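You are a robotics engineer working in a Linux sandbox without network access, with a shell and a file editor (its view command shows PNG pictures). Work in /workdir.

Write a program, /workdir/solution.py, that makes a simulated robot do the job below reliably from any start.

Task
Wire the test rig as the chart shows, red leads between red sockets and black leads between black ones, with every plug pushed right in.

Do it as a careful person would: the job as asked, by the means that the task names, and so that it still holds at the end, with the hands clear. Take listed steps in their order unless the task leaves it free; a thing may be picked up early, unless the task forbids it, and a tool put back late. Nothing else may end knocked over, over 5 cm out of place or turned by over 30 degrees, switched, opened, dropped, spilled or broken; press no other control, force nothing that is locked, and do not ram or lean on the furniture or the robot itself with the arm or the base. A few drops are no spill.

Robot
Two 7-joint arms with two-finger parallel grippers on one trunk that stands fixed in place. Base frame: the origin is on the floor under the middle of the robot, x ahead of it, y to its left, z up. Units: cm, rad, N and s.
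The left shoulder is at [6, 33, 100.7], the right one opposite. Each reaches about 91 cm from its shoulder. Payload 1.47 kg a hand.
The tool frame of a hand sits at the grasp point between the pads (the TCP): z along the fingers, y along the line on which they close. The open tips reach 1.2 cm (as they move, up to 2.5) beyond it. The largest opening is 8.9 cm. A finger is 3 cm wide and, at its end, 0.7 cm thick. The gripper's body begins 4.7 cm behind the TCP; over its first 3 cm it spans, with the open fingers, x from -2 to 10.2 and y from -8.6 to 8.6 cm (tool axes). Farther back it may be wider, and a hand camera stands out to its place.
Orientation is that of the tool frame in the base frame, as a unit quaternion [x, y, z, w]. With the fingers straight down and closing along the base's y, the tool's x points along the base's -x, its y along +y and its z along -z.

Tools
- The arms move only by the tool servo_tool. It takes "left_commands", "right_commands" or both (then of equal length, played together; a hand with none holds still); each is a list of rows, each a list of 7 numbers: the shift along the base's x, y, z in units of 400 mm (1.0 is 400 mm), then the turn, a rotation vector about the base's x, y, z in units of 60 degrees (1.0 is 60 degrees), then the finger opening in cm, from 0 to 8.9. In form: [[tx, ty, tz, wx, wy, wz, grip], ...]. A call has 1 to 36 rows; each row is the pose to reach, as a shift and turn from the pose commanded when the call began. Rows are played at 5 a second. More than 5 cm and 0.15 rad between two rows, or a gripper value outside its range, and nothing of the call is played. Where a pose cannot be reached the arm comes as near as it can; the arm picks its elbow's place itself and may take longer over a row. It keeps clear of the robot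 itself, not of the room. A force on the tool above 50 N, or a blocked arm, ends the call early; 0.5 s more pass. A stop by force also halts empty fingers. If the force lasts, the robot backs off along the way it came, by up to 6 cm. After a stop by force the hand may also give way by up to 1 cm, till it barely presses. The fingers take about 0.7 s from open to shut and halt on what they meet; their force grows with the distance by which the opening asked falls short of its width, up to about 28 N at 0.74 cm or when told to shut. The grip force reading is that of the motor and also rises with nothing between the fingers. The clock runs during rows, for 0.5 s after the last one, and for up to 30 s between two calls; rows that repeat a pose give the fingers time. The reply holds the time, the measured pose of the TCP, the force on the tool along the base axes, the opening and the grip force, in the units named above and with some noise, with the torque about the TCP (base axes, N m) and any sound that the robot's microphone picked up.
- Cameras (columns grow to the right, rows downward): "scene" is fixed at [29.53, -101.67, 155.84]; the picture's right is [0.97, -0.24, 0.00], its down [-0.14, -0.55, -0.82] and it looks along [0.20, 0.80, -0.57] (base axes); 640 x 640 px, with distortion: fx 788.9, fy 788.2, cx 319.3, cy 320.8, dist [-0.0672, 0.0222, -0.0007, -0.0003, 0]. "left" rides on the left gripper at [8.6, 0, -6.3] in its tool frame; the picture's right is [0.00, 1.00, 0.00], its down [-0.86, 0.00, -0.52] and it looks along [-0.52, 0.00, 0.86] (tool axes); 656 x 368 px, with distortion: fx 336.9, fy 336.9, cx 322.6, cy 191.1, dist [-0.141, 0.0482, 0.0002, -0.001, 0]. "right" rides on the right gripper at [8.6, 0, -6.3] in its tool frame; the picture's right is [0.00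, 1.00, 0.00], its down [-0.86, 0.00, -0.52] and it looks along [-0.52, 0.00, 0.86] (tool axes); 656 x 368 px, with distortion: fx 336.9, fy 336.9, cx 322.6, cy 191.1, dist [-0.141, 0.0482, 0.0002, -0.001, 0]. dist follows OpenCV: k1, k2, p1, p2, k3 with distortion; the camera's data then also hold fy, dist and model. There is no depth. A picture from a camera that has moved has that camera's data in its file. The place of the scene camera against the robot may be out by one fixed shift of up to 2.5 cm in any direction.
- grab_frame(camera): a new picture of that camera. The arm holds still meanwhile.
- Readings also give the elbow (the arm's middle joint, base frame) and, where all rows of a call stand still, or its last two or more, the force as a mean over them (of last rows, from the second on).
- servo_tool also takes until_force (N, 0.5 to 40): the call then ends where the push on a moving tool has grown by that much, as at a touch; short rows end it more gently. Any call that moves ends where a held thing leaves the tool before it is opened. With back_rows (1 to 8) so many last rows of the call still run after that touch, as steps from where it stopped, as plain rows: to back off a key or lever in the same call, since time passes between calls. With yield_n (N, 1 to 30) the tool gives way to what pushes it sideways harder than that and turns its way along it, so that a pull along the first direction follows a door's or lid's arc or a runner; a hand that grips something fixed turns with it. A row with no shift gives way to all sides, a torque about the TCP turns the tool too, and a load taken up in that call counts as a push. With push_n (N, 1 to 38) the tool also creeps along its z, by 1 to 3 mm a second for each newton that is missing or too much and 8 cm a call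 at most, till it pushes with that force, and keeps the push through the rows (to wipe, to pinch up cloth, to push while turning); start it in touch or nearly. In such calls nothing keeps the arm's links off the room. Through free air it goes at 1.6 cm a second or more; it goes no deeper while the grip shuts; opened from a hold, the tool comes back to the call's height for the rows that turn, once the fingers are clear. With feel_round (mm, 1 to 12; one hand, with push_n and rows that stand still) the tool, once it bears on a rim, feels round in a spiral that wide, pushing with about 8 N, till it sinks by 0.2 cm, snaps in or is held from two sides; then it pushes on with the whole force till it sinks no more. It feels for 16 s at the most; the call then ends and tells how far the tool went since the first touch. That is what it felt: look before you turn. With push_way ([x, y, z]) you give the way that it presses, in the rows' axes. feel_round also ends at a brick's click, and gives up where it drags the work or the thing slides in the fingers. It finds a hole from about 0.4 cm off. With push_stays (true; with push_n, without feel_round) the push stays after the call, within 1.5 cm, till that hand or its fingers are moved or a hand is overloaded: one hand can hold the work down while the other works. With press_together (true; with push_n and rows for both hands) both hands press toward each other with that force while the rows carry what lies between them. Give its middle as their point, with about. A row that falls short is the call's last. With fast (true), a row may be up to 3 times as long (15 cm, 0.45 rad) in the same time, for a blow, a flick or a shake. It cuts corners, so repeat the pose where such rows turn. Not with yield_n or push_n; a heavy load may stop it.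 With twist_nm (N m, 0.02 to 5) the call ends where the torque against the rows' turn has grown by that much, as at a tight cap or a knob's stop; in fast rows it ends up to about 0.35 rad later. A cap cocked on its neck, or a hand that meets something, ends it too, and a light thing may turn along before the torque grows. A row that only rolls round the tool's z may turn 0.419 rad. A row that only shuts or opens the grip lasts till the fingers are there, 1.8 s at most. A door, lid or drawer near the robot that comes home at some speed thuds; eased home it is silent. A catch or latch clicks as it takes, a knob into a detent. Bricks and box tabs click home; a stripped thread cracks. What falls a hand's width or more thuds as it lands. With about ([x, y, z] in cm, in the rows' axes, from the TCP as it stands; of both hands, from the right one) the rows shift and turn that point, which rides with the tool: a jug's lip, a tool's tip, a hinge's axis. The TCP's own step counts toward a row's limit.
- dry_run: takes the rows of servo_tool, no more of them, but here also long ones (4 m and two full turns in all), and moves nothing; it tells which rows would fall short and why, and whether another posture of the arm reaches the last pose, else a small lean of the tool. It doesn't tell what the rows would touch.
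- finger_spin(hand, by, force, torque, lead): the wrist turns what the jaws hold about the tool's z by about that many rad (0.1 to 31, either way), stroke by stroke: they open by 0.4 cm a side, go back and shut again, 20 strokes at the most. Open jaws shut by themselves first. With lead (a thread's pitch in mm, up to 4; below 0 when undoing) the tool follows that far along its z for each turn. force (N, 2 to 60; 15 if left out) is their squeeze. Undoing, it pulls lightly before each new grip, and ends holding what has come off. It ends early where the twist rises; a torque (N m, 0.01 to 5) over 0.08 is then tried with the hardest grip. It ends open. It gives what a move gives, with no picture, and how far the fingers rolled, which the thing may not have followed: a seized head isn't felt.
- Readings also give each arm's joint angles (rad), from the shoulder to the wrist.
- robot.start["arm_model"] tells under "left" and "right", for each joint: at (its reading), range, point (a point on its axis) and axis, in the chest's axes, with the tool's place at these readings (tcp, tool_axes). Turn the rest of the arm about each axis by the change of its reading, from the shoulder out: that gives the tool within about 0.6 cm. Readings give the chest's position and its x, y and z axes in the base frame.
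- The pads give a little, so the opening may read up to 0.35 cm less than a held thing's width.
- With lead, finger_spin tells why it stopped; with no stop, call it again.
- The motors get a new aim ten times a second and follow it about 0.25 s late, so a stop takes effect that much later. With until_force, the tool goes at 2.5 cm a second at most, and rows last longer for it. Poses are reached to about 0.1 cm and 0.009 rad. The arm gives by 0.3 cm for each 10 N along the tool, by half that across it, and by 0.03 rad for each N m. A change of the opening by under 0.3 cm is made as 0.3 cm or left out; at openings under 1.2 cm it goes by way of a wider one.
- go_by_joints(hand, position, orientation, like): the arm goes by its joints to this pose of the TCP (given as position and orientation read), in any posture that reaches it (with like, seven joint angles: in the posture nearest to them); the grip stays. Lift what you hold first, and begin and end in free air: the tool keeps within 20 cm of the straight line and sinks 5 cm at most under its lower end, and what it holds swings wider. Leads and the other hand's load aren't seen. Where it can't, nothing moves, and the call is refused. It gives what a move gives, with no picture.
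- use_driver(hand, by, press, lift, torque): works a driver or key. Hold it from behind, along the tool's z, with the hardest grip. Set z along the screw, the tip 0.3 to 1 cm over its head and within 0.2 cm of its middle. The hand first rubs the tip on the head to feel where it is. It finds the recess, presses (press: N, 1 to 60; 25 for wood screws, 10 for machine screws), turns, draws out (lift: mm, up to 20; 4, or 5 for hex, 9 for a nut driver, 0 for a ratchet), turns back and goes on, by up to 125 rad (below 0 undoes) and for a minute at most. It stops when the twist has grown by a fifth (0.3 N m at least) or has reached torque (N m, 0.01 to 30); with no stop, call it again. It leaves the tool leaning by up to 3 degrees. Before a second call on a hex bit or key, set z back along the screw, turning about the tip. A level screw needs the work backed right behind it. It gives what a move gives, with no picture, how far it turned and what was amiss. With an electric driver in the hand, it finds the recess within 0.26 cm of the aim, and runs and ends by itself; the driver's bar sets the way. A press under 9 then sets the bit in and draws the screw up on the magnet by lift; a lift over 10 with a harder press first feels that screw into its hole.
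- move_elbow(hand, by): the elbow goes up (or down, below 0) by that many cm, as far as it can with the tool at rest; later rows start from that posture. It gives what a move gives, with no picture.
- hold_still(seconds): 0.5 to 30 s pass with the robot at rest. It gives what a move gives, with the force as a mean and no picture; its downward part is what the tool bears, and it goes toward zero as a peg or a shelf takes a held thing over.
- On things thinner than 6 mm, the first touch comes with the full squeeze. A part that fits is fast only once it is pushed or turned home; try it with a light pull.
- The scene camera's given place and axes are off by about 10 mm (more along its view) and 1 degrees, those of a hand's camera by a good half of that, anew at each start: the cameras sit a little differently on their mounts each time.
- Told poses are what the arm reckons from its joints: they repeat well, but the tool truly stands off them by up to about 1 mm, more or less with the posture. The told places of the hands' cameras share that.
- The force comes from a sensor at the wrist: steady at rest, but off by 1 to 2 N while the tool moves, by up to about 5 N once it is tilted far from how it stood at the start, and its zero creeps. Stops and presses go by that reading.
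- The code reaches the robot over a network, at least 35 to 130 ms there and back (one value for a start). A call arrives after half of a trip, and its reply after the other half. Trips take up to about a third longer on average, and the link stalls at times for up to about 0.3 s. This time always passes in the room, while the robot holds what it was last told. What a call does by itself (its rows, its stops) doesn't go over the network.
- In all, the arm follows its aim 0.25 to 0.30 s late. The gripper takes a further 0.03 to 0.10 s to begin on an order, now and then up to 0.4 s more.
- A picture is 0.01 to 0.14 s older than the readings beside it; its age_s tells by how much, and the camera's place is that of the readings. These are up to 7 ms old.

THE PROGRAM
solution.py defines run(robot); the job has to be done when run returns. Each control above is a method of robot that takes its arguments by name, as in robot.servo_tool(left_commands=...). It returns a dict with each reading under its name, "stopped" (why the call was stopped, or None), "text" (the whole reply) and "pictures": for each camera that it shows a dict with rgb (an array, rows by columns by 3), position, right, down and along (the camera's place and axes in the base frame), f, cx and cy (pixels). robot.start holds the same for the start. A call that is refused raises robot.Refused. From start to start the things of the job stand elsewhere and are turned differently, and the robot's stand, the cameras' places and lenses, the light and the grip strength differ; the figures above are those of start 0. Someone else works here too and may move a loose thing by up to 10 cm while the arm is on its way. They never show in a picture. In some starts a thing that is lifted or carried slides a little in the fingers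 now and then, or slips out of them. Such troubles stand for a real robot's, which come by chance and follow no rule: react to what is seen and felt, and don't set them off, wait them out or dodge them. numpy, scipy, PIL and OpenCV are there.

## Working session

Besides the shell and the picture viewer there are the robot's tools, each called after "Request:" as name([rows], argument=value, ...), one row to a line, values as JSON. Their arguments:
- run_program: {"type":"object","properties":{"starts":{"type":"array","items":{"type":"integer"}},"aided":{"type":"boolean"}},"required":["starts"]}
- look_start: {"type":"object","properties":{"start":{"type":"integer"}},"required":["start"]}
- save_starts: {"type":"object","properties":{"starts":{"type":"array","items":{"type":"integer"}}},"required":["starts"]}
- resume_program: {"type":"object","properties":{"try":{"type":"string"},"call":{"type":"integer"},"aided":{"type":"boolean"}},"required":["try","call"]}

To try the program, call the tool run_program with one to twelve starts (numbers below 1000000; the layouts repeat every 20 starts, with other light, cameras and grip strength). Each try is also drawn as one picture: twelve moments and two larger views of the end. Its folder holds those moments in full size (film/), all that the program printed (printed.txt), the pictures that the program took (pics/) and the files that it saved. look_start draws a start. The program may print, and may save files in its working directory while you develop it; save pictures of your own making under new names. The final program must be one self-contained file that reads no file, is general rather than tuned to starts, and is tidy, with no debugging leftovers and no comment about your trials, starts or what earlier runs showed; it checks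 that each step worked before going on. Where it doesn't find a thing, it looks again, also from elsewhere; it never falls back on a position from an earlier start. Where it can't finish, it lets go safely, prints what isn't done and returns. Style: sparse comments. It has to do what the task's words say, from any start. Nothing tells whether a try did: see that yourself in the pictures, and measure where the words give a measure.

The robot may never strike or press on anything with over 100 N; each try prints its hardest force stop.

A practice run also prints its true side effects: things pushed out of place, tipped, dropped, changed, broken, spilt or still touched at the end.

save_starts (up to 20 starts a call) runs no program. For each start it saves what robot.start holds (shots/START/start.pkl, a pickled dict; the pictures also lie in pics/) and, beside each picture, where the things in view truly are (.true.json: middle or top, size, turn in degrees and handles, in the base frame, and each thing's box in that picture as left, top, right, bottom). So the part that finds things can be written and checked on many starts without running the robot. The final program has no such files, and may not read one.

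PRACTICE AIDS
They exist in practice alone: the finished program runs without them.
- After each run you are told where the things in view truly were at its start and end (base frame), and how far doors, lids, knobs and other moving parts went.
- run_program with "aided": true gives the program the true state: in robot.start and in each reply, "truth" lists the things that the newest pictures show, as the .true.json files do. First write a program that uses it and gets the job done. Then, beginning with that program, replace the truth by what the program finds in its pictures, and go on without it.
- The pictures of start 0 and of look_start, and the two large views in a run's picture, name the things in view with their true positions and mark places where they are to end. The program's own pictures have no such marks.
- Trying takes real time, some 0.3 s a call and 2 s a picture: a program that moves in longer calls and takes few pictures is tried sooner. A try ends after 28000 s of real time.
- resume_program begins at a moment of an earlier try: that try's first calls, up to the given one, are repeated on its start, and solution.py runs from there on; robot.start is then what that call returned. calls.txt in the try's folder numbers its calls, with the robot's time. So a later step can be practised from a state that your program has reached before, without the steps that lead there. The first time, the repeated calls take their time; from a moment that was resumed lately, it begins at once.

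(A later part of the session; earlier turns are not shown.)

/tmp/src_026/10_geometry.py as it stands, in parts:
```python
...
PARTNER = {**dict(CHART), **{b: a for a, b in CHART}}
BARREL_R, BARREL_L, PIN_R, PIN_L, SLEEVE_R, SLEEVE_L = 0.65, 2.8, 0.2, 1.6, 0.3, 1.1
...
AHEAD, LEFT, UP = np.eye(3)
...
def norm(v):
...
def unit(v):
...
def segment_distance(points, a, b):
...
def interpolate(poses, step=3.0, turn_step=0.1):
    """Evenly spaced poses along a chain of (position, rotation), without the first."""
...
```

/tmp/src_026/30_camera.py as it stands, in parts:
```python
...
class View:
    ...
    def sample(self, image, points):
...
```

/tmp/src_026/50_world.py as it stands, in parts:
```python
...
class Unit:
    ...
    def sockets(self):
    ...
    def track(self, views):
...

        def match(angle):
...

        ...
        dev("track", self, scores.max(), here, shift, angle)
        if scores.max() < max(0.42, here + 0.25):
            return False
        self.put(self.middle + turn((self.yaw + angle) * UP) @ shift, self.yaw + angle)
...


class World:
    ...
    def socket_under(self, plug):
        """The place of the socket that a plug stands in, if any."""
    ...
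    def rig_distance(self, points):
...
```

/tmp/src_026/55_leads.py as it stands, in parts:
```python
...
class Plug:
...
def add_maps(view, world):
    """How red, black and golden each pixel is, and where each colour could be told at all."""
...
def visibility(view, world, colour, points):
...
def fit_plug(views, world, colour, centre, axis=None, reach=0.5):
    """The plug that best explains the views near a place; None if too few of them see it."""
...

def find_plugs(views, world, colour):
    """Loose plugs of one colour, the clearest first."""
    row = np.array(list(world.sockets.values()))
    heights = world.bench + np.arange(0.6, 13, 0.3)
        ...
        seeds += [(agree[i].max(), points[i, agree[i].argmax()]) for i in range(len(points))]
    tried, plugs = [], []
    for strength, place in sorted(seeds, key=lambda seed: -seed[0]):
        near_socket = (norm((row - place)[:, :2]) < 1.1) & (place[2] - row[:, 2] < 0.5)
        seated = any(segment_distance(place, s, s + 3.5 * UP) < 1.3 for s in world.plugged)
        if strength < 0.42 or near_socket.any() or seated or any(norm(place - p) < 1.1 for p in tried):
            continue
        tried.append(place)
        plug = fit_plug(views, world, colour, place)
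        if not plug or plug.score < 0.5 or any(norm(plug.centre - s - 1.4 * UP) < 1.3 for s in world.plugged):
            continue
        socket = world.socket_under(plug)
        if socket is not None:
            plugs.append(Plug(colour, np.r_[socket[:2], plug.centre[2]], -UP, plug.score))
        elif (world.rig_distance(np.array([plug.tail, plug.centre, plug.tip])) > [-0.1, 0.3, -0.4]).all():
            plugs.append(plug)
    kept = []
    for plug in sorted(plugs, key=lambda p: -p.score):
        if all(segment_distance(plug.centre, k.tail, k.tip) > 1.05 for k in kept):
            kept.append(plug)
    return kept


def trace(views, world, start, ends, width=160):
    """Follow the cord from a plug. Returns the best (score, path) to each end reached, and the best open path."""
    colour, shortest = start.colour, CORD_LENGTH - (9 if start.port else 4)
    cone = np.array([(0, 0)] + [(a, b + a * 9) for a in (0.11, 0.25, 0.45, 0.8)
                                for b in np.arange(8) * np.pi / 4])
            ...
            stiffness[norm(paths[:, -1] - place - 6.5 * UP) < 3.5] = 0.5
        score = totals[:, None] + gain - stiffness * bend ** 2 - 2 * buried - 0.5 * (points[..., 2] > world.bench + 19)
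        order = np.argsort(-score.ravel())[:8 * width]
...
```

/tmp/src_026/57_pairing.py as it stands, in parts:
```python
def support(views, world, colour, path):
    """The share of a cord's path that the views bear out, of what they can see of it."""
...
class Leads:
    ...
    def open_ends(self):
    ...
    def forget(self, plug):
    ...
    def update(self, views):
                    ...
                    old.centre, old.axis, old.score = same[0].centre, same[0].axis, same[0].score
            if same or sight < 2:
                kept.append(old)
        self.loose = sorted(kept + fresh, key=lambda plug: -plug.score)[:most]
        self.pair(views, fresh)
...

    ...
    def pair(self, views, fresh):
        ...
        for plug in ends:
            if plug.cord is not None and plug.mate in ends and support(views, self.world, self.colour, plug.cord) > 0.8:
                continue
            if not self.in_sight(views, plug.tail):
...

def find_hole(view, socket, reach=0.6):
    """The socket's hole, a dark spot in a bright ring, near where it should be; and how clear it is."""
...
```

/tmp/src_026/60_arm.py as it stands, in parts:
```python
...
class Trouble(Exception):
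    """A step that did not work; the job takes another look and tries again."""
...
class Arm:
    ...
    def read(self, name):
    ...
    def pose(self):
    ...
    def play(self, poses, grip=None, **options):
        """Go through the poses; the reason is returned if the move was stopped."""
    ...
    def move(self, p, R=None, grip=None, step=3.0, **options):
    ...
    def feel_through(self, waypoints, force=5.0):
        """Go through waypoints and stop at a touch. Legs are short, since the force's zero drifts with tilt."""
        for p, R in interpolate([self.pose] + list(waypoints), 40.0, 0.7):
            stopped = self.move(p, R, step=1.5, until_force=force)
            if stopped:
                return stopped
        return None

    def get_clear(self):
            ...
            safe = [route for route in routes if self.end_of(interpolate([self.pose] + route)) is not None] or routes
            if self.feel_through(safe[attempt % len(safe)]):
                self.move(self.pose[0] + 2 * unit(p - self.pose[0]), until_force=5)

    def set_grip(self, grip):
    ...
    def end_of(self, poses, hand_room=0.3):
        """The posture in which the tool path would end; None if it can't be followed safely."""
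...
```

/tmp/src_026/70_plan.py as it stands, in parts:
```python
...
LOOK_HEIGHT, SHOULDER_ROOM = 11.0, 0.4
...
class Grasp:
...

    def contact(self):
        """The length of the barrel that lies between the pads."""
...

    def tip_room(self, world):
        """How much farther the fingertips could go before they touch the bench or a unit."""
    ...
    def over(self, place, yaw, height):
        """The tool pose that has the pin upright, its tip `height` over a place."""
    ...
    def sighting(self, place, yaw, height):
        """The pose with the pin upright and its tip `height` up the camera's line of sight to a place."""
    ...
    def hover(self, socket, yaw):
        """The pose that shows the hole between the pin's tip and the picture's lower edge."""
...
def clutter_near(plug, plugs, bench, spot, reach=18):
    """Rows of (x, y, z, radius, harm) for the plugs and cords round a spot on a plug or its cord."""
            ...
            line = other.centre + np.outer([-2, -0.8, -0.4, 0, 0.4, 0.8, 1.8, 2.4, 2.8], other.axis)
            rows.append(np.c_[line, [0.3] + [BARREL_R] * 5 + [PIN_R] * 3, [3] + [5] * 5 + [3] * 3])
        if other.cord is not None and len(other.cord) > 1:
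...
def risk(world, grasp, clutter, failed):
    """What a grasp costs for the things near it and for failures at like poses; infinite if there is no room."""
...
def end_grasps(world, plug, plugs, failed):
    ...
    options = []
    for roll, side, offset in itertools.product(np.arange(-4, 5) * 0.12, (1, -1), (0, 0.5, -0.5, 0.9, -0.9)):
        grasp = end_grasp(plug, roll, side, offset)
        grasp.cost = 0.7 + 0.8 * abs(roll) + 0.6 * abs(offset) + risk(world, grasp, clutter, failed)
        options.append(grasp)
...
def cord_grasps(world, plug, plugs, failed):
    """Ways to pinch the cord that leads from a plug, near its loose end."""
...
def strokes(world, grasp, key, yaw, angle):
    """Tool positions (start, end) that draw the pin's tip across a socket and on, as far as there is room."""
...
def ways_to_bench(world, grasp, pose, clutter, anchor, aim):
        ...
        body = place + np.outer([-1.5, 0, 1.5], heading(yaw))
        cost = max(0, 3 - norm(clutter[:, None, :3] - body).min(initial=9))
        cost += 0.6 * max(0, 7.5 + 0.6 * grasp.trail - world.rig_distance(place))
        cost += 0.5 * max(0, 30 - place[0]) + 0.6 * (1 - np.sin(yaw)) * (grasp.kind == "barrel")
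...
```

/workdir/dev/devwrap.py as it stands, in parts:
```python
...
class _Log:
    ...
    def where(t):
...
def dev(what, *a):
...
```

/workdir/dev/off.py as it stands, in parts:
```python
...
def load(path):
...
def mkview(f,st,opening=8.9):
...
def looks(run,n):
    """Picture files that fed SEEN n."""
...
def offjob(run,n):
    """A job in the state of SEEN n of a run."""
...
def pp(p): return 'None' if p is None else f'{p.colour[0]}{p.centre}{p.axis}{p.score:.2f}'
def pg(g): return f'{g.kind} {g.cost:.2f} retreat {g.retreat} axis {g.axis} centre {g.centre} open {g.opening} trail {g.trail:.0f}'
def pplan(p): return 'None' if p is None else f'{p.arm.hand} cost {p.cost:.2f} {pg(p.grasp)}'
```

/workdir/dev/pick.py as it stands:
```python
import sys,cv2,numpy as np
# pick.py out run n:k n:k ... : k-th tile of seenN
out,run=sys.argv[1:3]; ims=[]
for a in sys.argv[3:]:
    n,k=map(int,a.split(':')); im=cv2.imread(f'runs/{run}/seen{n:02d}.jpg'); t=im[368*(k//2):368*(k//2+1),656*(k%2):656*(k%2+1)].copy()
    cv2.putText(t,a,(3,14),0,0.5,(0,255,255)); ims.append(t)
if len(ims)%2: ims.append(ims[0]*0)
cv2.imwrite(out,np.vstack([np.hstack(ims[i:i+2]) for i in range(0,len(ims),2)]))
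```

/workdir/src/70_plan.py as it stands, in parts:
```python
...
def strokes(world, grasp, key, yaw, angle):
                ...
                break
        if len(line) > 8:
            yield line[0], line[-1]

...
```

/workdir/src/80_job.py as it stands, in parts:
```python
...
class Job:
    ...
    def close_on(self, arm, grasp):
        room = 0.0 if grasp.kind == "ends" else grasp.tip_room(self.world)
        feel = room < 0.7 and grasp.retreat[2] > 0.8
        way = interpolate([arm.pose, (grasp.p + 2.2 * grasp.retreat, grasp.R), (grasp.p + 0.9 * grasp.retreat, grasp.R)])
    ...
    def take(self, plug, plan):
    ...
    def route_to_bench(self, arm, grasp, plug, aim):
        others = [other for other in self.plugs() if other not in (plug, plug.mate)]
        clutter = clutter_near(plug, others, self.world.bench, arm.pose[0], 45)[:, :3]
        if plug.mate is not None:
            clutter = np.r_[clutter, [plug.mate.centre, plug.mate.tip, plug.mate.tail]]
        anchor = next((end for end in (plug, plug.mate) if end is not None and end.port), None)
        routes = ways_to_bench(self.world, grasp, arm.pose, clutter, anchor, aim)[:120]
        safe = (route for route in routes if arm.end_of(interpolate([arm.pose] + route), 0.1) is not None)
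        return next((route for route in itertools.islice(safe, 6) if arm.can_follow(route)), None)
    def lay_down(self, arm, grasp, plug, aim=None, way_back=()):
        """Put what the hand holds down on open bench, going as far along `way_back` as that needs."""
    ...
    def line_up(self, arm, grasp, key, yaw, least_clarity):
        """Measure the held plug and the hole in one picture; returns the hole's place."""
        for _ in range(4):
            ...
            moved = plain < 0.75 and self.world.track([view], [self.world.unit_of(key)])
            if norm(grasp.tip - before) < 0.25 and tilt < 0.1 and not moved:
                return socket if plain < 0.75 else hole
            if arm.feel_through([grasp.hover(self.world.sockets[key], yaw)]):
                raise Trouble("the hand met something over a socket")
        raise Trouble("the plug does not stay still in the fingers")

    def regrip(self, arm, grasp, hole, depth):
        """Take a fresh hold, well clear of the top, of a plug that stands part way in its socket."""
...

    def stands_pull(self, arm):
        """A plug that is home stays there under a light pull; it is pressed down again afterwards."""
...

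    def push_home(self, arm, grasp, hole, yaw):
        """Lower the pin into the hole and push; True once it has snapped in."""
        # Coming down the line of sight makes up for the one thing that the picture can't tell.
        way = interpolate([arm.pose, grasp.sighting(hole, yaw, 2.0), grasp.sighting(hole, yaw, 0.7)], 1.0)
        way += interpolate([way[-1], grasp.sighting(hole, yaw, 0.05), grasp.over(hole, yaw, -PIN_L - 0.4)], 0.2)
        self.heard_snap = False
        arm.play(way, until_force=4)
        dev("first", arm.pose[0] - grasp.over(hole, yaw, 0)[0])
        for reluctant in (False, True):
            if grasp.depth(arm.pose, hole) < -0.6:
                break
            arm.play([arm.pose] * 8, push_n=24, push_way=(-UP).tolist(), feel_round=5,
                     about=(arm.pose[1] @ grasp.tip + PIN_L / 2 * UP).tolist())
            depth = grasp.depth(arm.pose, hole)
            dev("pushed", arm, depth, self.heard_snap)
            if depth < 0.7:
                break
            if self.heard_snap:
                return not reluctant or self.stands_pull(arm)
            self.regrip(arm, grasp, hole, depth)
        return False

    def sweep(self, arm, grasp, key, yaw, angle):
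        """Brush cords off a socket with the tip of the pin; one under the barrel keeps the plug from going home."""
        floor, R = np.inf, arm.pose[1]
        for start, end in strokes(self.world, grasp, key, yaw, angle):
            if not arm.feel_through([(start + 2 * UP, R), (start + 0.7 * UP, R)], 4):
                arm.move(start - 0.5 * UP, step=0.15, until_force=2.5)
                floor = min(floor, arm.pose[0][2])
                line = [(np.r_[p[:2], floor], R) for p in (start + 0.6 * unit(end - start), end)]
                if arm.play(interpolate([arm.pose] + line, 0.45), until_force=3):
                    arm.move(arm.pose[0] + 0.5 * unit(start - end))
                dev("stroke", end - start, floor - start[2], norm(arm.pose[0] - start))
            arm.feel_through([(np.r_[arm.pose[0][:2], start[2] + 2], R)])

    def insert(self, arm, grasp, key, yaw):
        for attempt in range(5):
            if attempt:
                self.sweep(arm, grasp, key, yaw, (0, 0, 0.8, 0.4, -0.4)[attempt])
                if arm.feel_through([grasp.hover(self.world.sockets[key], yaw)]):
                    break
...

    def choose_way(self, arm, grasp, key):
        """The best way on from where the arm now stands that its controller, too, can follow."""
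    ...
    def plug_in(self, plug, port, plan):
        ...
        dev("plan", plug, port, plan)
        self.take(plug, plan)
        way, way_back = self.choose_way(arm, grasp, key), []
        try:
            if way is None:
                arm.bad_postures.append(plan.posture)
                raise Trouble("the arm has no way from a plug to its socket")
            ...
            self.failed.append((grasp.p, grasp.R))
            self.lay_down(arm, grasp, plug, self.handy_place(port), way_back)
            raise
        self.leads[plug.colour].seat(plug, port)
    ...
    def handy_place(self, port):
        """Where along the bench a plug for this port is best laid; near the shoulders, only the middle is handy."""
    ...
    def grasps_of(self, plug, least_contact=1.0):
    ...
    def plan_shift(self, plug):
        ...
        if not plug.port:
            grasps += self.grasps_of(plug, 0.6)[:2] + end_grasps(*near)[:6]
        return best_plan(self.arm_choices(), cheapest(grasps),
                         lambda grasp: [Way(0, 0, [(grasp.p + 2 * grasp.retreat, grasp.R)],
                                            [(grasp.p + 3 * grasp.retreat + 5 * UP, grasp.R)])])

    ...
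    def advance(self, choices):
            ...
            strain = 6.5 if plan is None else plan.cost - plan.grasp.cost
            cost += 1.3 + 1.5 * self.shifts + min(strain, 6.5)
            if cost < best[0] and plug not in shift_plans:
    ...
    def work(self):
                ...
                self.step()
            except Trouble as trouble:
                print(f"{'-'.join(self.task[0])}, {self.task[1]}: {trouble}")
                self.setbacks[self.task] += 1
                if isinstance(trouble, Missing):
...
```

```bash
cd /workdir && export OMP_NUM_THREADS=1 OPENBLAS_NUM_THREADS=1 && cat > /tmp/ed1.py <<'E'
def sub(f,a,b):
    s=open(f).read(); assert s.count(a)==1,(f,a,s.count(a)); open(f,'w').write(s.replace(a,b))
W,L,P,A,N,J='src/50_world.py','src/55_leads.py','src/57_pairing.py','src/60_arm.py','src/70_plan.py','src/80_job.py'
sub(W,"""        if scores.max() < max(0.42, here + 0.25):
""","""        slight = norm(shift) < 1.5 and abs(angle) < 0.1
        if scores.max() < max(0.44, here + (0.1 if slight else 0.25)):
""")
sub(P,"def find_hole(view, socket, reach=0.6):","def find_hole(view, socket, reach=0.9):")
sub(A,'''        """Go through waypoints and stop at a touch. Legs are short, since the force's zero drifts with tilt."""
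        for p, R in interpolate([self.pose] + list(waypoints), 40.0, 0.7):
            stopped = self.move(p, R, step=1.5, until_force=force)
            if stopped:
                return stopped
''','''        """Go through waypoints; at a touch, stop and ease back. Legs are short, since tilt shifts the force's zero."""
        for p, R in interpolate([self.pose] + list(waypoints), 40.0, 0.7):
            before = self.pose
            stopped = self.move(p, R, step=1.5, until_force=force)
            if stopped:
                self.play(interpolate([self.pose, before], 0.5, 0.04)[:4], until_force=force)
                return stopped
''')
sub(A,'''            if self.feel_through(safe[attempt % len(safe)]):
                self.move(self.pose[0] + 2 * unit(p - self.pose[0]), until_force=5)
''','''            self.feel_through(safe[attempt % len(safe)])
''')
sub(J,'''        room = 0.0 if grasp.kind == "ends" else grasp.tip_room(self.world)
''','''        room = min(grasp.tip_room(self.world), 0.45 if grasp.kind == "ends" else 1.0)
''')
sub(J,'''            if norm(grasp.tip - before) < 0.25 and tilt < 0.1 and not moved:
                return socket if plain < 0.75 else hole
            if arm.feel_through([grasp.hover(self.world.sockets[key], yaw)]):
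''','''            if norm(grasp.tip - before) < 0.25 and tilt < 0.1 and not moved:
                return socket if plain < 0.75 else hole
            way = [grasp.hover(self.world.sockets[key], yaw), grasp.over(self.world.sockets[key], yaw, -PIN_L)]
            if tilt >= 0.1 and not (-0.1 < axis[2] < 0.55 and arm.end_of(interpolate([arm.pose] + way), -0.5) is not None):
                raise Trouble("a plug has turned too far in the fingers")
            if arm.feel_through(way[:1]):
''')
s=open(J).read()
i,j=s.index('    def stands_pull'),s.index('    def choose_way')
s=s[:i]+'''    def push_home(self, arm, grasp, hole, yaw):
        """Lower the pin into the hole and push; returns how deep it went, and whether it snapped in."""
        # Coming down the line of sight makes up for the one thing that the picture can't tell.
        way = interpolate([arm.pose, grasp.sighting(hole, yaw, 2.0), grasp.sighting(hole, yaw, 0.7)], 1.0)
        way += interpolate([way[-1], grasp.sighting(hole, yaw, 0.05), grasp.over(hole, yaw, -PIN_L - 0.4)], 0.2)
        self.heard_snap = False
        arm.play(way, until_force=4)
        dev("first", arm.pose[0] - grasp.over(hole, yaw, 0)[0])
        if grasp.depth(arm.pose, hole) > -0.6:
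            arm.play([arm.pose] * 8, push_n=22, push_way=(-UP).tolist(), feel_round=5,
                     about=(arm.pose[1] @ grasp.tip + PIN_L / 2 * UP).tolist())
        dev("pushed", arm, grasp.depth(arm.pose, hole), self.heard_snap)
        return grasp.depth(arm.pose, hole), self.heard_snap

    def sweep(self, arm, grasp, key, yaw, angle):
        """Brush cords off a socket with the tip of the pin; one under the barrel keeps the plug from going home."""
        floor, R = np.inf, arm.pose[1]
        for start, end in strokes(self.world, grasp, key, yaw, angle):
            if not arm.feel_through([(start + 2 * UP, R), (start + 0.7 * UP, R)], 4):
                arm.move(start - 0.5 * UP, step=0.15, until_force=2.5)
                floor = min(floor, arm.pose[0][2])
                line = [(np.r_[p[:2], floor], R) for p in (start + 0.6 * unit(end - start), end)]
                arm.play(interpolate([arm.pose] + line, 0.45), until_force=3)
                dev("stroke", end - start, floor - start[2], norm(arm.pose[0] - start))
                # Rising from the stroke's end could hook a cord that the fingers have slid under.
                arm.move(np.r_[start[:2], floor + 0.3], step=1.0, until_force=6)
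            arm.feel_through([(start + 2 * UP, R)])

    def insert(self, arm, grasp, key, yaw):
        sweeps = iter((0, 0.8, 0.4, -0.4))
        for attempt in range(4):
            hole = self.line_up(arm, grasp, key, yaw, 0.9 if attempt % 2 else 1.25)
            depth, snapped = self.push_home(arm, grasp, hole, yaw)
            if depth > 0.7:
                if snapped:
                    return
                self.regrip(arm, grasp, hole, depth)
            arm.move(arm.pose[0] + (2 + np.clip(depth, -1, PIN_L)) * UP, step=0.5, until_force=14)
            if attempt < 3:
                self.sweep(arm, grasp, key, yaw, next(sweeps))
                if arm.feel_through([grasp.hover(self.world.sockets[key], yaw)]):
                    break
        raise Trouble("a plug did not go home")

'''+s[j:]
open(J,'w').write(s)
sub(N,"        if len(line) > 8:\n","        if len(line) > 11:\n")
E
python3 /tmp/ed1.py && sed -n '/def insert/,/def choose_way/p' src/80_job.py | head -30; sed -n 1,60p src/20_kinematics.py
```

```text
    def insert(self, arm, grasp, key, yaw):
        sweeps = iter((0, 0.8, 0.4, -0.4))
        for attempt in range(4):
            hole = self.line_up(arm, grasp, key, yaw, 0.9 if attempt % 2 else 1.25)
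            depth, snapped = self.push_home(arm, grasp, hole, yaw)
            if depth > 0.7:
                if snapped:
                    return
                self.regrip(arm, grasp, hole, depth)
            arm.move(arm.pose[0] + (2 + np.clip(depth, -1, PIN_L)) * UP, step=0.5, until_force=14)
            if attempt < 3:
                self.sweep(arm, grasp, key, yaw, next(sweeps))
                if arm.feel_through([grasp.hover(self.world.sockets[key], yaw)]):
                    break
        raise Trouble("a plug did not go home")

    def choose_way(self, arm, grasp, key):
# ---------------------------------------------------------------- arm model

# Spheres (x, y, z, radius) that wrap the hand, in the tool frame; a finger's y counts from its pad.
BODY_BALLS = np.array(
    [[0, 0, -15, 4.2], [0, 1.6, -11, 3.4], [0, -1.6, -11, 3.4], [8.8, 0, -7.5, 2.0], [5.6, 0, -10.2, 0.9]]
    + [[0.3, y, -7, 2.5] for y in (-2.5, 0, 2.5)] + [[x, y, -5.5, 0.9] for x in (-1.3, 1.8) for y in (-4, 4)]
    + [[-4.2, y, z, 1.4] for y in (-0.6, 0.6) for z in (-8.7, -10.5)])
FINGER_BALLS = np.array(
    [[0, 4.1, -4.2, 0.9], [0, 3.5, -5.6, 0.9], [0, 0.7, -0.4, 0.7], [0, 0.7, 1.1, 0.7]]
    + [[x, y, z, 0.75] for x in (-0.6, 0.6) for y, z in ((3.0, -3.3), (2.0, -2.6), (1.05, -1.8))]
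    + [[x, 0.35, z, 0.35] for x in (-1.15, 1.15) for z in (-0.7, 0.75, FINGER_TIP - 0.35)])
ARM_RADII = np.array([6.5, 6.5, 5.5, 5.5, 5.5, 5.0, 5.0, 5.0, 4.8, 4.4, 4.4, 4.4, 4.4, 4.4])
LINKS = len(ARM_RADII)


def hand_balls(opening):
    finger = FINGER_BALLS + [0, opening / 2, 0, 0]
    return np.r_[BODY_BALLS, finger, finger * [1, -1, 1, 1]]


BALL_RADII = np.r_[ARM_RADII, hand_balls(0)[:, 3]]


class Kinematics:
    def __init__(self, model, chest):
        self.at = np.array(model["at"])
        self.low, self.high = np.array(model["range"]).T
        self.points = np.array(model["point"]) + chest
        self.axes = unit(model["axis"])
        self.tcp = np.array(model["tcp"]) + chest
        self.tool = frame(np.array(model["tool_axes"][2]), np.array(model["tool_axes"][0]))
        self.skew = np.array([np.cross(np.eye(3), a) for a in self.axes])
        self.shoulder = self.points[0]
        self.sense = np.sign(self.axes[0, 2])

    def forward(self, Q):
        Q = np.atleast_2d(Q) - self.at
        R, t = np.tile(np.eye(3), (len(Q), 1, 1)), np.zeros((len(Q), 3))
        points, axes = np.empty((len(Q), 7, 3)), np.empty((len(Q), 7, 3))
        for i, K in enumerate(self.skew):
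            points[:, i], axes[:, i] = R @ self.points[i] + t, R @ self.axes[i]
            angle = Q[:, i, None, None]
            R = R @ (np.eye(3) + np.sin(angle) * K + (1 - np.cos(angle)) * (K @ K))
            t = points[:, i] - R @ self.points[i]
        return R @ self.tcp + t, R @ self.tool, points, axes

    def step(self, Q, p, R, damping=1e-5):
        """The least joint motion toward a pose, as the controller makes it, and the pose error."""
        p0, R0, points, axes = self.forward(Q)
        J = np.concatenate([np.cross(axes, p0[:, None] - points) / 50, axes], 2)
        error = np.c_[(p - p0) / 50, turn_between(R0, R)]
        normal = np.swapaxes(J, 1, 2) @ J + damping * np.eye(6)
        return (J @ np.linalg.solve(normal, error[..., None]))[..., 0], norm(error)

    def solve(self, seeds, p, R, margin=0.2):
        """Postures that reach the pose, one from each seed, and which of them succeeded."""
        Q = np.array(seeds, float)
        for i in range(45):
            dq, error = self.step(Q, p, R, 1e-2 if i < 12 else 1e-4)
            dq *= np.minimum(1, 0.4 / np.maximum(np.abs(dq).max(1), 1e-9))[:, None]
```

```bash
cd /workdir && export OMP_NUM_THREADS=1 OPENBLAS_NUM_THREADS=1 && cat > /tmp/ed2.py <<'E'
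def sub(f,a,b):
    s=open(f).read(); assert s.count(a)==1,(f,a,s.count(a)); open(f,'w').write(s.replace(a,b))
W,L,P,A,N,J='src/50_world.py','src/55_leads.py','src/57_pairing.py','src/60_arm.py','src/70_plan.py','src/80_job.py'
sub(J,'''        """Measure the held plug and the hole in one picture; returns the hole's place."""''','''        """Measure the held plug and the hole in one picture; returns the hole's place and whether it is in sight."""''')
sub(J,"                return socket if plain < 0.75 else hole\n","                return (socket, False) if plain < 0.75 else (hole, True)\n")
sub(J,'''        sweeps = iter((0, 0.8, 0.4, -0.4))
        for attempt in range(4):
            hole = self.line_up(arm, grasp, key, yaw, 0.9 if attempt % 2 else 1.25)
''','''        for attempt, angle in enumerate((0, 0.8, -0.5, None)):
            hole, in_sight = self.line_up(arm, grasp, key, yaw, 0.9 if attempt % 2 else 1.25)
''')
sub(J,'''            if attempt < 3:
                self.sweep(arm, grasp, key, yaw, next(sweeps))
                if arm.feel_through([grasp.hover(self.world.sockets[key], yaw)]):
                    break
''','''            if angle is not None and (depth > 0.7 or not in_sight):
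                self.sweep(arm, grasp, key, yaw, angle)
            if arm.feel_through([grasp.hover(self.world.sockets[key], yaw)]):
                break
''')
# D
sub(L,'''    tried, plugs = [], []
    for strength, place in sorted(seeds, key=lambda seed: -seed[0]):
        near_socket = (norm((row - place)[:, :2]) < 1.1) & (place[2] - row[:, 2] < 0.5)
        seated = any(segment_distance(place, s, s + 3.5 * UP) < 1.3 for s in world.plugged)
        if strength < 0.42 or near_socket.any() or seated or any(norm(place - p) < 1.1 for p in tried):
            continue
        tried.append(place)
        plug = fit_plug(views, world, colour, place)
        if not plug or plug.score < 0.5 or any(norm(plug.centre - s - 1.4 * UP) < 1.3 for s in world.plugged):
            continue
        socket = world.socket_under(plug)
        if socket is not None:
            plugs.append(Plug(colour, np.r_[socket[:2], plug.centre[2]], -UP, plug.score))
        elif (world.rig_distance(np.array([plug.tail, plug.centre, plug.tip])) > [-0.1, 0.3, -0.4]).all():
            plugs.append(plug)
    kept = []
    for plug in sorted(plugs, key=lambda p: -p.score):
        if all(segment_distance(plug.centre, k.tail, k.tip) > 1.05 for k in kept):
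            kept.append(plug)
    return kept
''','''    places = []
    for strength, place in sorted(seeds, key=lambda seed: -seed[0]):
        near_socket = (norm((row - place)[:, :2]) < 1.1) & (place[2] - row[:, 2] < 0.5)
        seated = any(segment_distance(place, s, s + 3.5 * UP) < 1.3 for s in world.plugged)
        if strength > 0.42 and not near_socket.any() and not seated and all(norm(place - p) > 1.1 for p in places):
            places.append(place)
    return places


def thickness(views, world, colour, place):
    """How much of a barrel the views that see a place find there, up to 1; None if too few of them see it."""
    seen = np.array([visibility(view, world, colour, place[None])[0] for view in views])
    value = np.array([view.sample(view.thick_map[colour], place[None])[0] for view in views])
    return seen @ value / seen.sum() if seen.sum() > 1.5 else None


def believable(world, plugs):
    """Those of the fitted plugs that could be where they seem to be, each once and the clearest first."""
    kept = []
    for plug in sorted((plug for plug in plugs if plug and plug.score > 0.5), key=lambda plug: -plug.score):
        socket, gaps = world.socket_under(plug), world.rig_distance(np.array([plug.tail, plug.centre, plug.tip]))
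        if socket is not None:
            plug.centre, plug.axis = np.r_[socket[:2], plug.centre[2]], -UP
        elif (gaps < [-0.1, 0.3, -0.4]).any() or (gaps[1] > 9 and plug.centre[2] > world.bench + 2.4):
            continue
        if (all(norm(plug.centre - s - 1.4 * UP) > 1.3 for s in world.plugged)
                and all(segment_distance(plug.centre, k.tail, k.tip) > 1.05 for k in kept)):
            kept.append(plug)
    return kept


def find_plugs(views, world, colour):
    """Loose plugs of one colour, the clearest first."""
    plugs = believable(world, [fit_plug(views, world, colour, place) for place in plug_seeds(views, world, colour)])
    # Two plugs that touch make one blot in the pictures.
    for plug, side, along in itertools.product(list(plugs), (1.4, -1.4), (0, 1.2, -1.2)):
        place = plug.centre + side * unit(np.cross(plug.axis, UP)) + along * plug.axis
        if (abs(plug.axis[2]) < 0.5 and all(segment_distance(place, k.tail, k.tip) > 1.05 for k in plugs)
                and (thickness(views, world, colour, place) or 0) > 0.55):
            twins = [fit_plug(views, world, colour, place, sense * plug.axis, 0.3) for sense in (1, -1)]
            plugs = believable(world, plugs + twins)
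    return plugs
''')
sub(L,'''def find_plugs(views, world, colour):
    """Loose plugs of one colour, the clearest first."""
    row = np.array''','''def plug_seeds(views, world, colour):
    """Places where the views agree on something as thick as a barrel."""
    row = np.array''')
# E
sub(P,'''            if same or sight < 2:
                kept.append(old)
''','''            thick = thickness(views, self.world, self.colour, old.centre)
            if same or (sight < 2 and (thick is None or thick > 0.3)):
                kept.append(old)
''')
sub(P,'''            if plug.cord is not None and plug.mate in ends and support(views, self.world, self.colour, plug.cord) > 0.8:
''','''            whole = plug.cord is not None and len(plug.cord) > 35 and plug.mate in ends
            if whole and support(views, self.world, self.colour, plug.cord) > 0.8:
''')
sub(J,'''        self.take(plug, plan)
        self.lay_down(plan.arm, plan.grasp, plug, aim)
''','''        self.take(plug, plan)
        self.lay_down(plan.arm, plan.grasp, plug, aim, plan.grasp.way_back())
        if plan.grasp.kind == "cord":
            self.leads[plug.colour].forget(plug.mate if plug.port else plug)
''')
# I
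sub(N,'''    def contact(self):''','''    def way_back(self):
        return [(self.p + length * self.retreat, self.R) for length in (5, LOOK_HEIGHT)]

    def contact(self):''')
sub(J,'''            self.lay_down(arm, grasp, plug, self.handy_place(port), way_back)
''','''            self.lay_down(arm, grasp, plug, self.handy_place(port), way_back or grasp.way_back())
''')
# F, G
sub(N,"[3] + [5] * 5 + [3] * 3])","[3] + [12] * 5 + [3] * 3])")
sub(J,"cost += 1.3 + 1.5 * self.shifts + min(strain, 6.5)","cost += 1.3 + 1.5 * min(self.shifts, 2) + min(strain, 6.5)")
sub(N,"(1, -1), (0, 0.5, -0.5, 0.9, -0.9)):","(1, -1), (0, 0.5, -0.5, 0.9, -0.9, 1.2, -1.2)):")
sub(N,"0.6 * abs(offset) + risk(","0.7 * offset ** 2 + risk(")
# H
sub(J,'''            grasps += self.grasps_of(plug, 0.6)[:2] + end_grasps(*near)[:6]
''','''            grasps += self.grasps_of(plug, 0.6)[:2] + end_grasps(*near)[:6]
            if plug.mate is not None and plug.mate.port:
                grasps += cord_grasps(self.world, plug.mate, *near[2:])[:2]
''')
E
python3 /tmp/ed2.py && cat > /tmp/t1.py <<'E'
exec(open('/workdir/dev/off.py').read())
run=sys.argv[1]; ims=[]
for n in map(int,sys.argv[3:]):
    job,st=offjob('runs/'+run,n); w=job.world
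    vs=[mkview(f,st) for f in looks('runs/'+run,n)]
    for v in vs: add_maps(v,w)
    c=sys.argv[2]; t=time.time(); ps=find_plugs(vs,w,c); print('seen',n,'%.1fs'%(time.time()-t))
    for p in ps: print('  new',pp(p))
    for p in job.leads[c].loose: print('  old',pp(p),thickness(vs,w,c,p.centre))
E
python3 /tmp/t1.py 026_start108 black 4 10 35
```

```text
seen 4 1.7s
  new b[33.91 13.99 74.59][0.12 0.99 0.04]0.88
  new b[29.79 14.62 74.58][0.1  0.99 0.02]0.77
  new b[ 38.28 -15.78  74.69][0.09 1.   0.02]0.74
  new b[ 36.72 -16.54  74.79][-0.35  0.94 -0.01]0.72
  old b[33.91 13.99 74.59][0.12 0.99 0.04]0.88 0.84523964
  old b[41.08 44.29 74.64][0.43 0.9  0.04]0.87 None
  old b[37.34 46.12 74.7 ][0.42 0.91 0.03]0.84 None
  old b[29.76 14.5  74.7 ][0.12 0.99 0.03]0.82 None
  old b[ 38.28 -15.78  74.69][0.09 1.   0.02]0.74 0.82004714
  old b[30.86 12.4  76.78][0.13 0.99 0.05]0.69 0.4476756
  old b[31.34 11.41 77.78][ 0.06  1.   -0.07]0.68 0.41361976
seen 10 1.1s
  new b[ 38.36 -15.78  74.75][ 0.1   0.99 -0.01]0.75
  new b[ 36.78 -16.56  74.82][-0.35  0.94 -0.02]0.74
  old b[41.01 44.22 74.76][0.42 0.91 0.02]0.94 None
  old b[37.34 46.12 74.7 ][0.42 0.91 0.03]0.84 None
  old b[ 36.78 -16.56  74.82][-0.35  0.94 -0.02]0.74 0.81237525
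seen 35 0.9s
  new b[37.19 -0.56 74.91][0.09 0.99 0.11]0.90
  new b[41.43 41.73 74.62][0.49 0.87 0.02]0.90
  new b[39.62 -1.94 74.79][0.55 0.83 0.11]0.90
  new b[38.85  3.82 81.42][0.19 0.79 0.59]0.63
  new b[35.26 -8.34 75.01][-0.34 -0.87 -0.37]0.53
  old b[39.59 -2.11 74.61][0.59 0.81 0.02]0.93 0.84798515
  old b[37.14 -0.71 74.79][0.09 0.99 0.09]0.93 0.7822517
  old b[41.43 41.73 74.62][0.49 0.87 0.02]0.90 0.8385259
  old b[47.85 40.95 74.56][ 0.67  0.74 -0.02]0.82 1.0985012e-05
  old b[38.85  3.82 81.42][0.19 0.79 0.59]0.63 0.70786214
```

```bash
cd /workdir && export OMP_NUM_THREADS=1 OPENBLAS_NUM_THREADS=1 && grep -A8 '^SEEN 35 ' runs/026_start108/log.txt | cut -c1-170; cp runs/026_start108/seen35.jpg v/a.jpg
```

```text
SEEN 35 views 4 bench 73.99
      0 IN b[51.   24.51 81.23][-0. -0. -1.]0.84 mate 5 0.1 cord 4 gap 1.4 
      1  b[39.59 -2.11 74.61][0.59 0.81 0.02]0.93 mate 2 2.2 cord 51 gap 9.6 
      2  b[37.14 -0.71 74.79][0.09 0.99 0.09]0.93 mate 1 2.2 cord 51 gap 11.0 
      3  b[41.43 41.73 74.62][0.49 0.87 0.02]0.90 mate 4 0.1 cord 36 gap 8.6 
      4  b[47.85 40.95 74.56][ 0.67  0.74 -0.02]0.82 mate 3 0.1 cord 2 gap 2.3 
      5  b[38.85  3.82 81.42][0.19 0.79 0.59]0.63 mate 0 0.1 cord 33 gap 8.5 
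OUT-IN, black: the other end of a black lead was not found
  #869 servo left n1  t2071.1 real2836 p[32.44, 19.36, 100.98] F[-1.0, -0.5, 0.1] w8.88 q[-0.06 -0.79  0.84  2.51 -0.16  1.27  2.03]   
```

View /workdir/v/a.jpg

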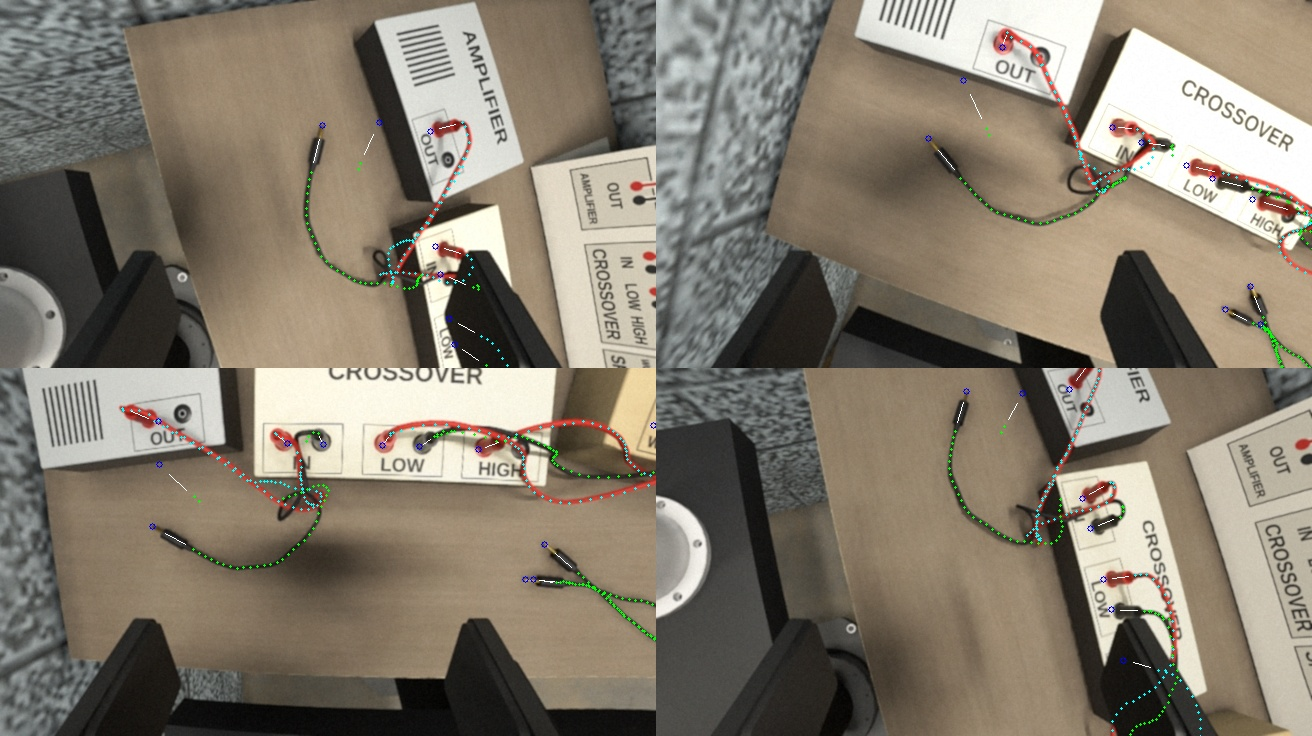

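```bash
cd /workdir && export OMP_NUM_THREADS=1 OPENBLAS_NUM_THREADS=1 && cat > /tmp/t2.py <<'E'
exec(open('/workdir/dev/off.py').read())
run=sys.argv[1]; c=sys.argv[2]
for n in map(int,sys.argv[3:]):
    job,st=offjob('runs/'+run,n); w=job.world
    print('seen',n)
    for e in job.leads[c].open_ends():
        p=e.mate
        if p is None: continue
        print(' ',pp(p),'gap %.2f'%w.rig_distance(p.centre),'cords',len(p.cord) if p.cord is not None else None,len(e.cord) if e.cord is not None else None)
        t=time.time(); print('   ins',pplan(job.plan_insertion(p,PARTNER[e.port]))); print('   shift',pplan(job.plan_shift(p)),'%.1fs'%(time.time()-t))
        for g in end_grasps(w,p,job.plugs(),[])[:3]: print('      ',pg(g))
E
python3 /tmp/t2.py 026_start115 black 4 5 7 8 12; python3 dev/pick.py v/a.png 026_start115 4:2 5:2 7:2 8:1
```

```text
seen 4
  b[ 49.81 -13.88  75.28][-0.07  0.96 -0.28]0.73 gap 0.52 cords 51 51
   ins None
   shift right cost 4.02 cord 3.56 retreat [ 0.02 -0.03  1.  ] axis [-1. -0. -0.] centre [-0.5  -0.    1.52] open 3.0 trail 18 3.1s
       ends 3.57 retreat [-0.14  0.27  0.95] axis [-0.  1. -0.] centre [-1.2  -0.    2.82] open 4.2 trail 0
       ends 3.57 retreat [-0.14  0.27  0.95] axis [ 0. -1. -0.] centre [1.2  0.   2.82] open 4.2 trail 0
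seen 5
  b[ 49.66 -13.01  74.82][-0.28  0.96  0.08]0.75 gap 0.66 cords 7 55
   ins None
   shift left cost 3.13 cord 3.08 retreat [-0. -0.  1.] axis [-1. -0.  0.] centre [-0.5   0.    2.38] open 2.0 trail 15 1.4s
seen 7
  b[ 49.34 -13.01  75.02][-0.21  0.96 -0.19]0.67 gap 0.97 cords 7 24
   ins None
   shift left cost 2.20 ends 2.02 retreat [-0.16  0.16  0.98] axis [0. 1. 0.] centre [-1.2  -0.    2.82] open 4.2 trail 0 1.0s
       ends 2.02 retreat [-0.16  0.16  0.98] axis [0. 1. 0.] centre [-1.2  -0.    2.82] open 4.2 trail 0
       ends 2.02 retreat [-0.16  0.16  0.98] axis [-0. -1.  0.] centre [1.2  0.   2.82] open 4.2 trail 0
seen 8
  b[ 49.42 -12.97  74.77][-0.22  0.97 -0.05]0.85 gap 0.89 cords 7 24
   ins None
   shift left cost 2.19 ends 1.94 retreat [-0.24 -0.01  0.97] axis [0. 1. 0.] centre [-1.2   0.    2.82] open 4.2 trail 0 1.0s
       ends 1.94 retreat [-0.24 -0.01  0.97] axis [0. 1. 0.] centre [-1.2   0.    2.82] open 4.2 trail 0
       ends 1.94 retreat [-0.24 -0.01  0.97] axis [-0. -1.  0.] centre [ 1.2  -0.    2.82] open 4.2 trail 0
       ends 2.44 retreat [-0.13  0.02  0.99] axis [-0.  1.  0.] centre [-1.2   0.    2.82] open 4.2 trail 0
seen 12
  b[ 49.44 -12.96  74.73][-0.24  0.97  0.03]0.88 gap 0.88 cords 7 24
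   ins None
   shift left cost 2.55 ends 2.18 retreat [-0.22 -0.09  0.97] axis [ 0.  1. -0.] centre [-1.2  -0.    2.82] open 4.2 trail 0 1.0s
       ends 2.18 retreat [-0.22 -0.09  0.97] axis [ 0.  1. -0.] centre [-1.2  -0.    2.82] open 4.2 trail 0
       ends 2.18 retreat [-0.22 -0.09  0.97] axis [-0. -1. -0.] centre [1.2  0.   2.82] open 4.2 trail 0
```

View /workdir/v/a.png

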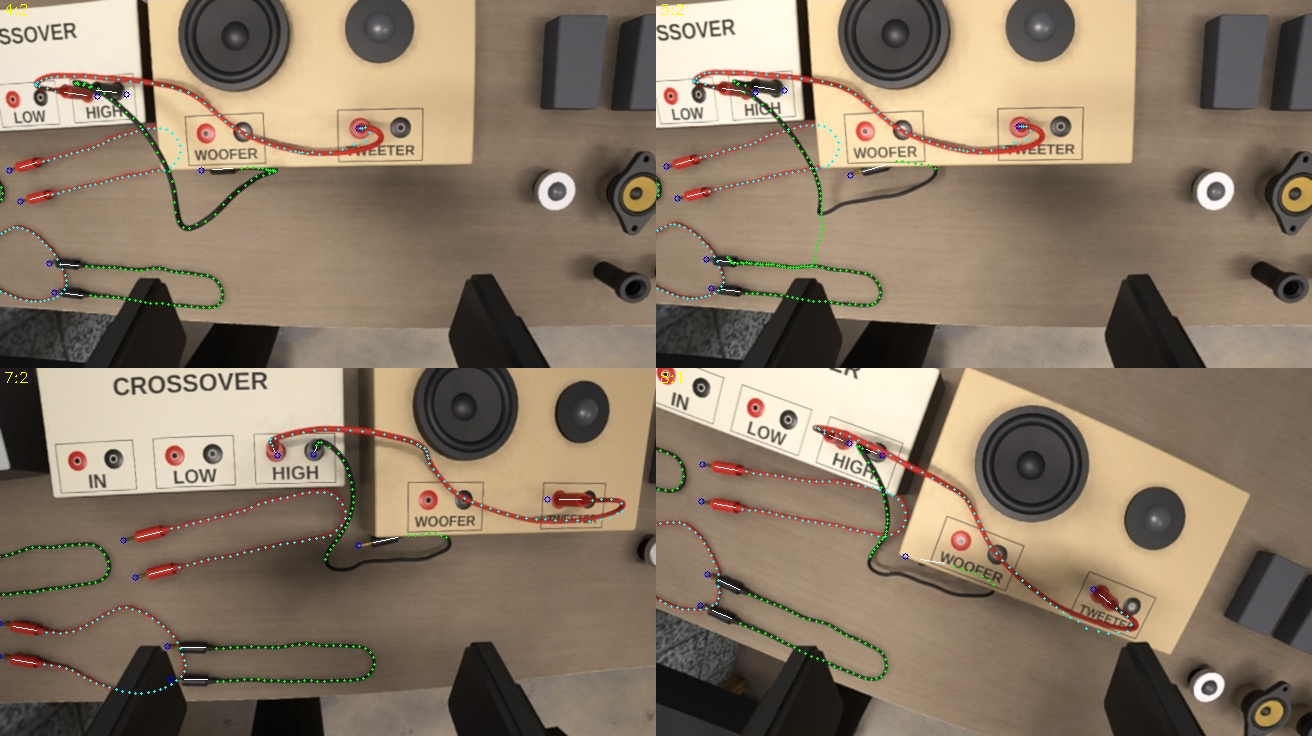

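```bash
cd /workdir && export OMP_NUM_THREADS=1 OPENBLAS_NUM_THREADS=1 && cat > /tmp/t3.py <<'E'
exec(open('/workdir/dev/off.py').read())
import inspect
src=open('src/55_leads.py').read(); src=src[src.index('def trace'):]
def variant(*subs):
    s=src
    for a,b in subs: assert a in s; s=s.replace(a,b)
    g=dict(globals()); exec(s,g); return g['trace']
V={'now':variant(),
   'cap.6':variant(("stiffness * bend ** 2","np.minimum(stiffness * bend ** 2, 0.75 * bend)")),
   'a1.2':variant(("stiffness * bend ** 2","np.minimum(stiffness * bend ** 2, 0.9 * bend)"),("0.45, 0.8)","0.45, 0.8, 1.25)")),
   'a1.2s':variant(("stiffness * bend ** 2","np.minimum(stiffness * bend ** 2, 0.7 * bend)"),("0.45, 0.8)","0.45, 0.8, 1.25)")),
   'w320':variant(("width=160","width=320")),
   }
res=[]
for run in sorted(glob.glob('runs/026_start*'))[int(sys.argv[1])::2]:
    last=None
    for f in sorted(glob.glob(run+'/seen*.pkl')):
        n=int(f[-6:-4])
        d=pickle.load(open(f,'rb'))['leads']
        if not any(e['port'] and not any(o['port']==PARTNER[e['port']] for o in L) for L in d.values() for e in L): continue
        if run[-3:] in('108','115') and 9<n<22: continue
        job,st=offjob(run,n); w=job.world
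        vs=[mkview(f,st) for f in looks(run,n)]
        for v in vs: add_maps(v,w)
        for c,L in job.leads.items():
            for e in L.open_ends():
                if e.mate is None or e.mate.score<0.72: continue
                for s in (e,e.mate):
                    if not L.in_sight(vs,s.tail): continue
                    ends=[x for x in L.open_ends()+L.loose if x is not s]; row=[]
                    for k,tr in V.items():
                        a,_=tr(vs,w,s,ends); a={x:v for x,v in a.items() if v[0]>0.12}
                        row.append(('R' if s.mate in a else '')+('w' if any(x is not s.mate for x in a) else '') or '-')
                    res.append(row)
                    if len(set(row))>1 or row[0]!='R': print(run[-3:],n,c,'seated' if s is e else 'loose',row,flush=True)
for i,k in enumerate(V): print(k,len(res),'right',sum('R' in r[i] for r in res),'wrong',sum('w' in r[i] for r in res))
E
(python3 /tmp/t3.py 0 > /tmp/o0.txt 2>&1 &) ; time python3 /tmp/t3.py 1 > /tmp/o1.txt 2>&1; sleep 20; tail -5 /tmp/o0.txt /tmp/o1.txt; grep -h "w'" /tmp/o0.txt /tmp/o1.txt | head -30
```

```text
Still running in the background as job /tmp/bash_jobs.1000/2c98a3c6cea8 (pid 7495).
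```

```bash
cd /workdir && cat > /tmp/ed3.py <<'E'
def sub(f,a,b):
    s=open(f).read(); assert s.count(a)==1,(f,a,s.count(a)); open(f,'w').write(s.replace(a,b))
W,L,P,A,N,J='src/50_world.py','src/55_leads.py','src/57_pairing.py','src/60_arm.py','src/70_plan.py','src/80_job.py'
sub(J,'''        clutter = clutter_near(plug, others, self.world.bench, arm.pose[0], 45)[:, :3]
        if plug.mate is not None:
            clutter = np.r_[clutter, [plug.mate.centre, plug.mate.tip, plug.mate.tail]]
''','''        if plug.mate is not None:
            others.append(Plug(plug.colour, plug.mate.centre, plug.mate.axis))
            others[-1].cord = None if plug.mate.cord is None else plug.mate.cord[:18]
        clutter = clutter_near(plug, others, self.world.bench, arm.pose[0], 45)
''')
sub(N,'''        cost = max(0, 3 - norm(clutter[:, None, :3] - body).min(initial=9))
''','''        cost = (np.where(clutter[:, 4:] < 3, 3.0, 4.2) - norm(clutter[:, None, :3] - body)).max(initial=0)
        cost += 0.2 * lying * max(0, (here - place) @ R @ grasp.axis)
''')
sub(J,'''    except Trouble as trouble:
        print(trouble)
''','''    except (Trouble, robot.Refused) as trouble:
        print(trouble)
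''')
E
sleep 420; cat /tmp/o0.txt /tmp/o1.txt | wc -l; tail -n 5 /tmp/o0.txt /tmp/o1.txt
```

```text
90
==> /tmp/o0.txt <==
now 98 right 74 wrong 1
cap.6 98 right 79 wrong 2
a1.2 98 right 75 wrong 1
a1.2s 98 right 79 wrong 0
w320 98 right 77 wrong 2

==> /tmp/o1.txt <==
now 116 right 63 wrong 0
cap.6 116 right 66 wrong 0
a1.2 116 right 68 wrong 0
a1.2s 116 right 68 wrong 0
w320 116 right 72 wrong 0
```

```bash
cd /workdir && export OMP_NUM_THREADS=1 OPENBLAS_NUM_THREADS=1 && python3 /tmp/ed3.py && python3 - <<'E'
s=open('/tmp/t3.py').read()
i,j=s.index("V={"),s.index("res=[]")
s=s[:i]+'''A=("0.45, 0.8)","0.45, 0.8, 1.25)"); B=lambda k:("stiffness * bend ** 2",f"np.minimum(stiffness * bend ** 2, {k} * bend)")
V={'s320':variant(A,B(0.7),("width=160","width=320")),
   's320z':variant(A,B(0.7),("width=160","width=320"),("rank <= 28","rank <= 45")),
   'soft320':variant(A,B(0.55),("width=160","width=320")),
   }
'''+s[j:]
open('/tmp/t3.py','w').write(s)
E
(python3 /tmp/t3.py 0 > /tmp/o0.txt 2>&1 &) ; time python3 /tmp/t3.py 1 > /tmp/o1.txt 2>&1; sleep 10; tail -n 3 /tmp/o0.txt /tmp/o1.txt; grep -h "w'" /tmp/o0.txt /tmp/o1.txt | head -30
```

```text
Still running in the background as job /tmp/bash_jobs.1000/6609dbda9817 (pid 7543).
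```

```bash
cat /tmp/bash_jobs.1000/6609dbda9817/stdout; tail -n 3 /tmp/o0.txt
```

```text
==> /tmp/o0.txt <==
s320 98 right 82 wrong 0
s320z 98 right 82 wrong 0
soft320 98 right 84 wrong 0

==> /tmp/o1.txt <==
s320 116 right 78 wrong 0
s320z 116 right 78 wrong 0
soft320 116 right 84 wrong 0
s320 98 right 82 wrong 0
s320z 98 right 82 wrong 0
soft320 98 right 84 wrong 0
```

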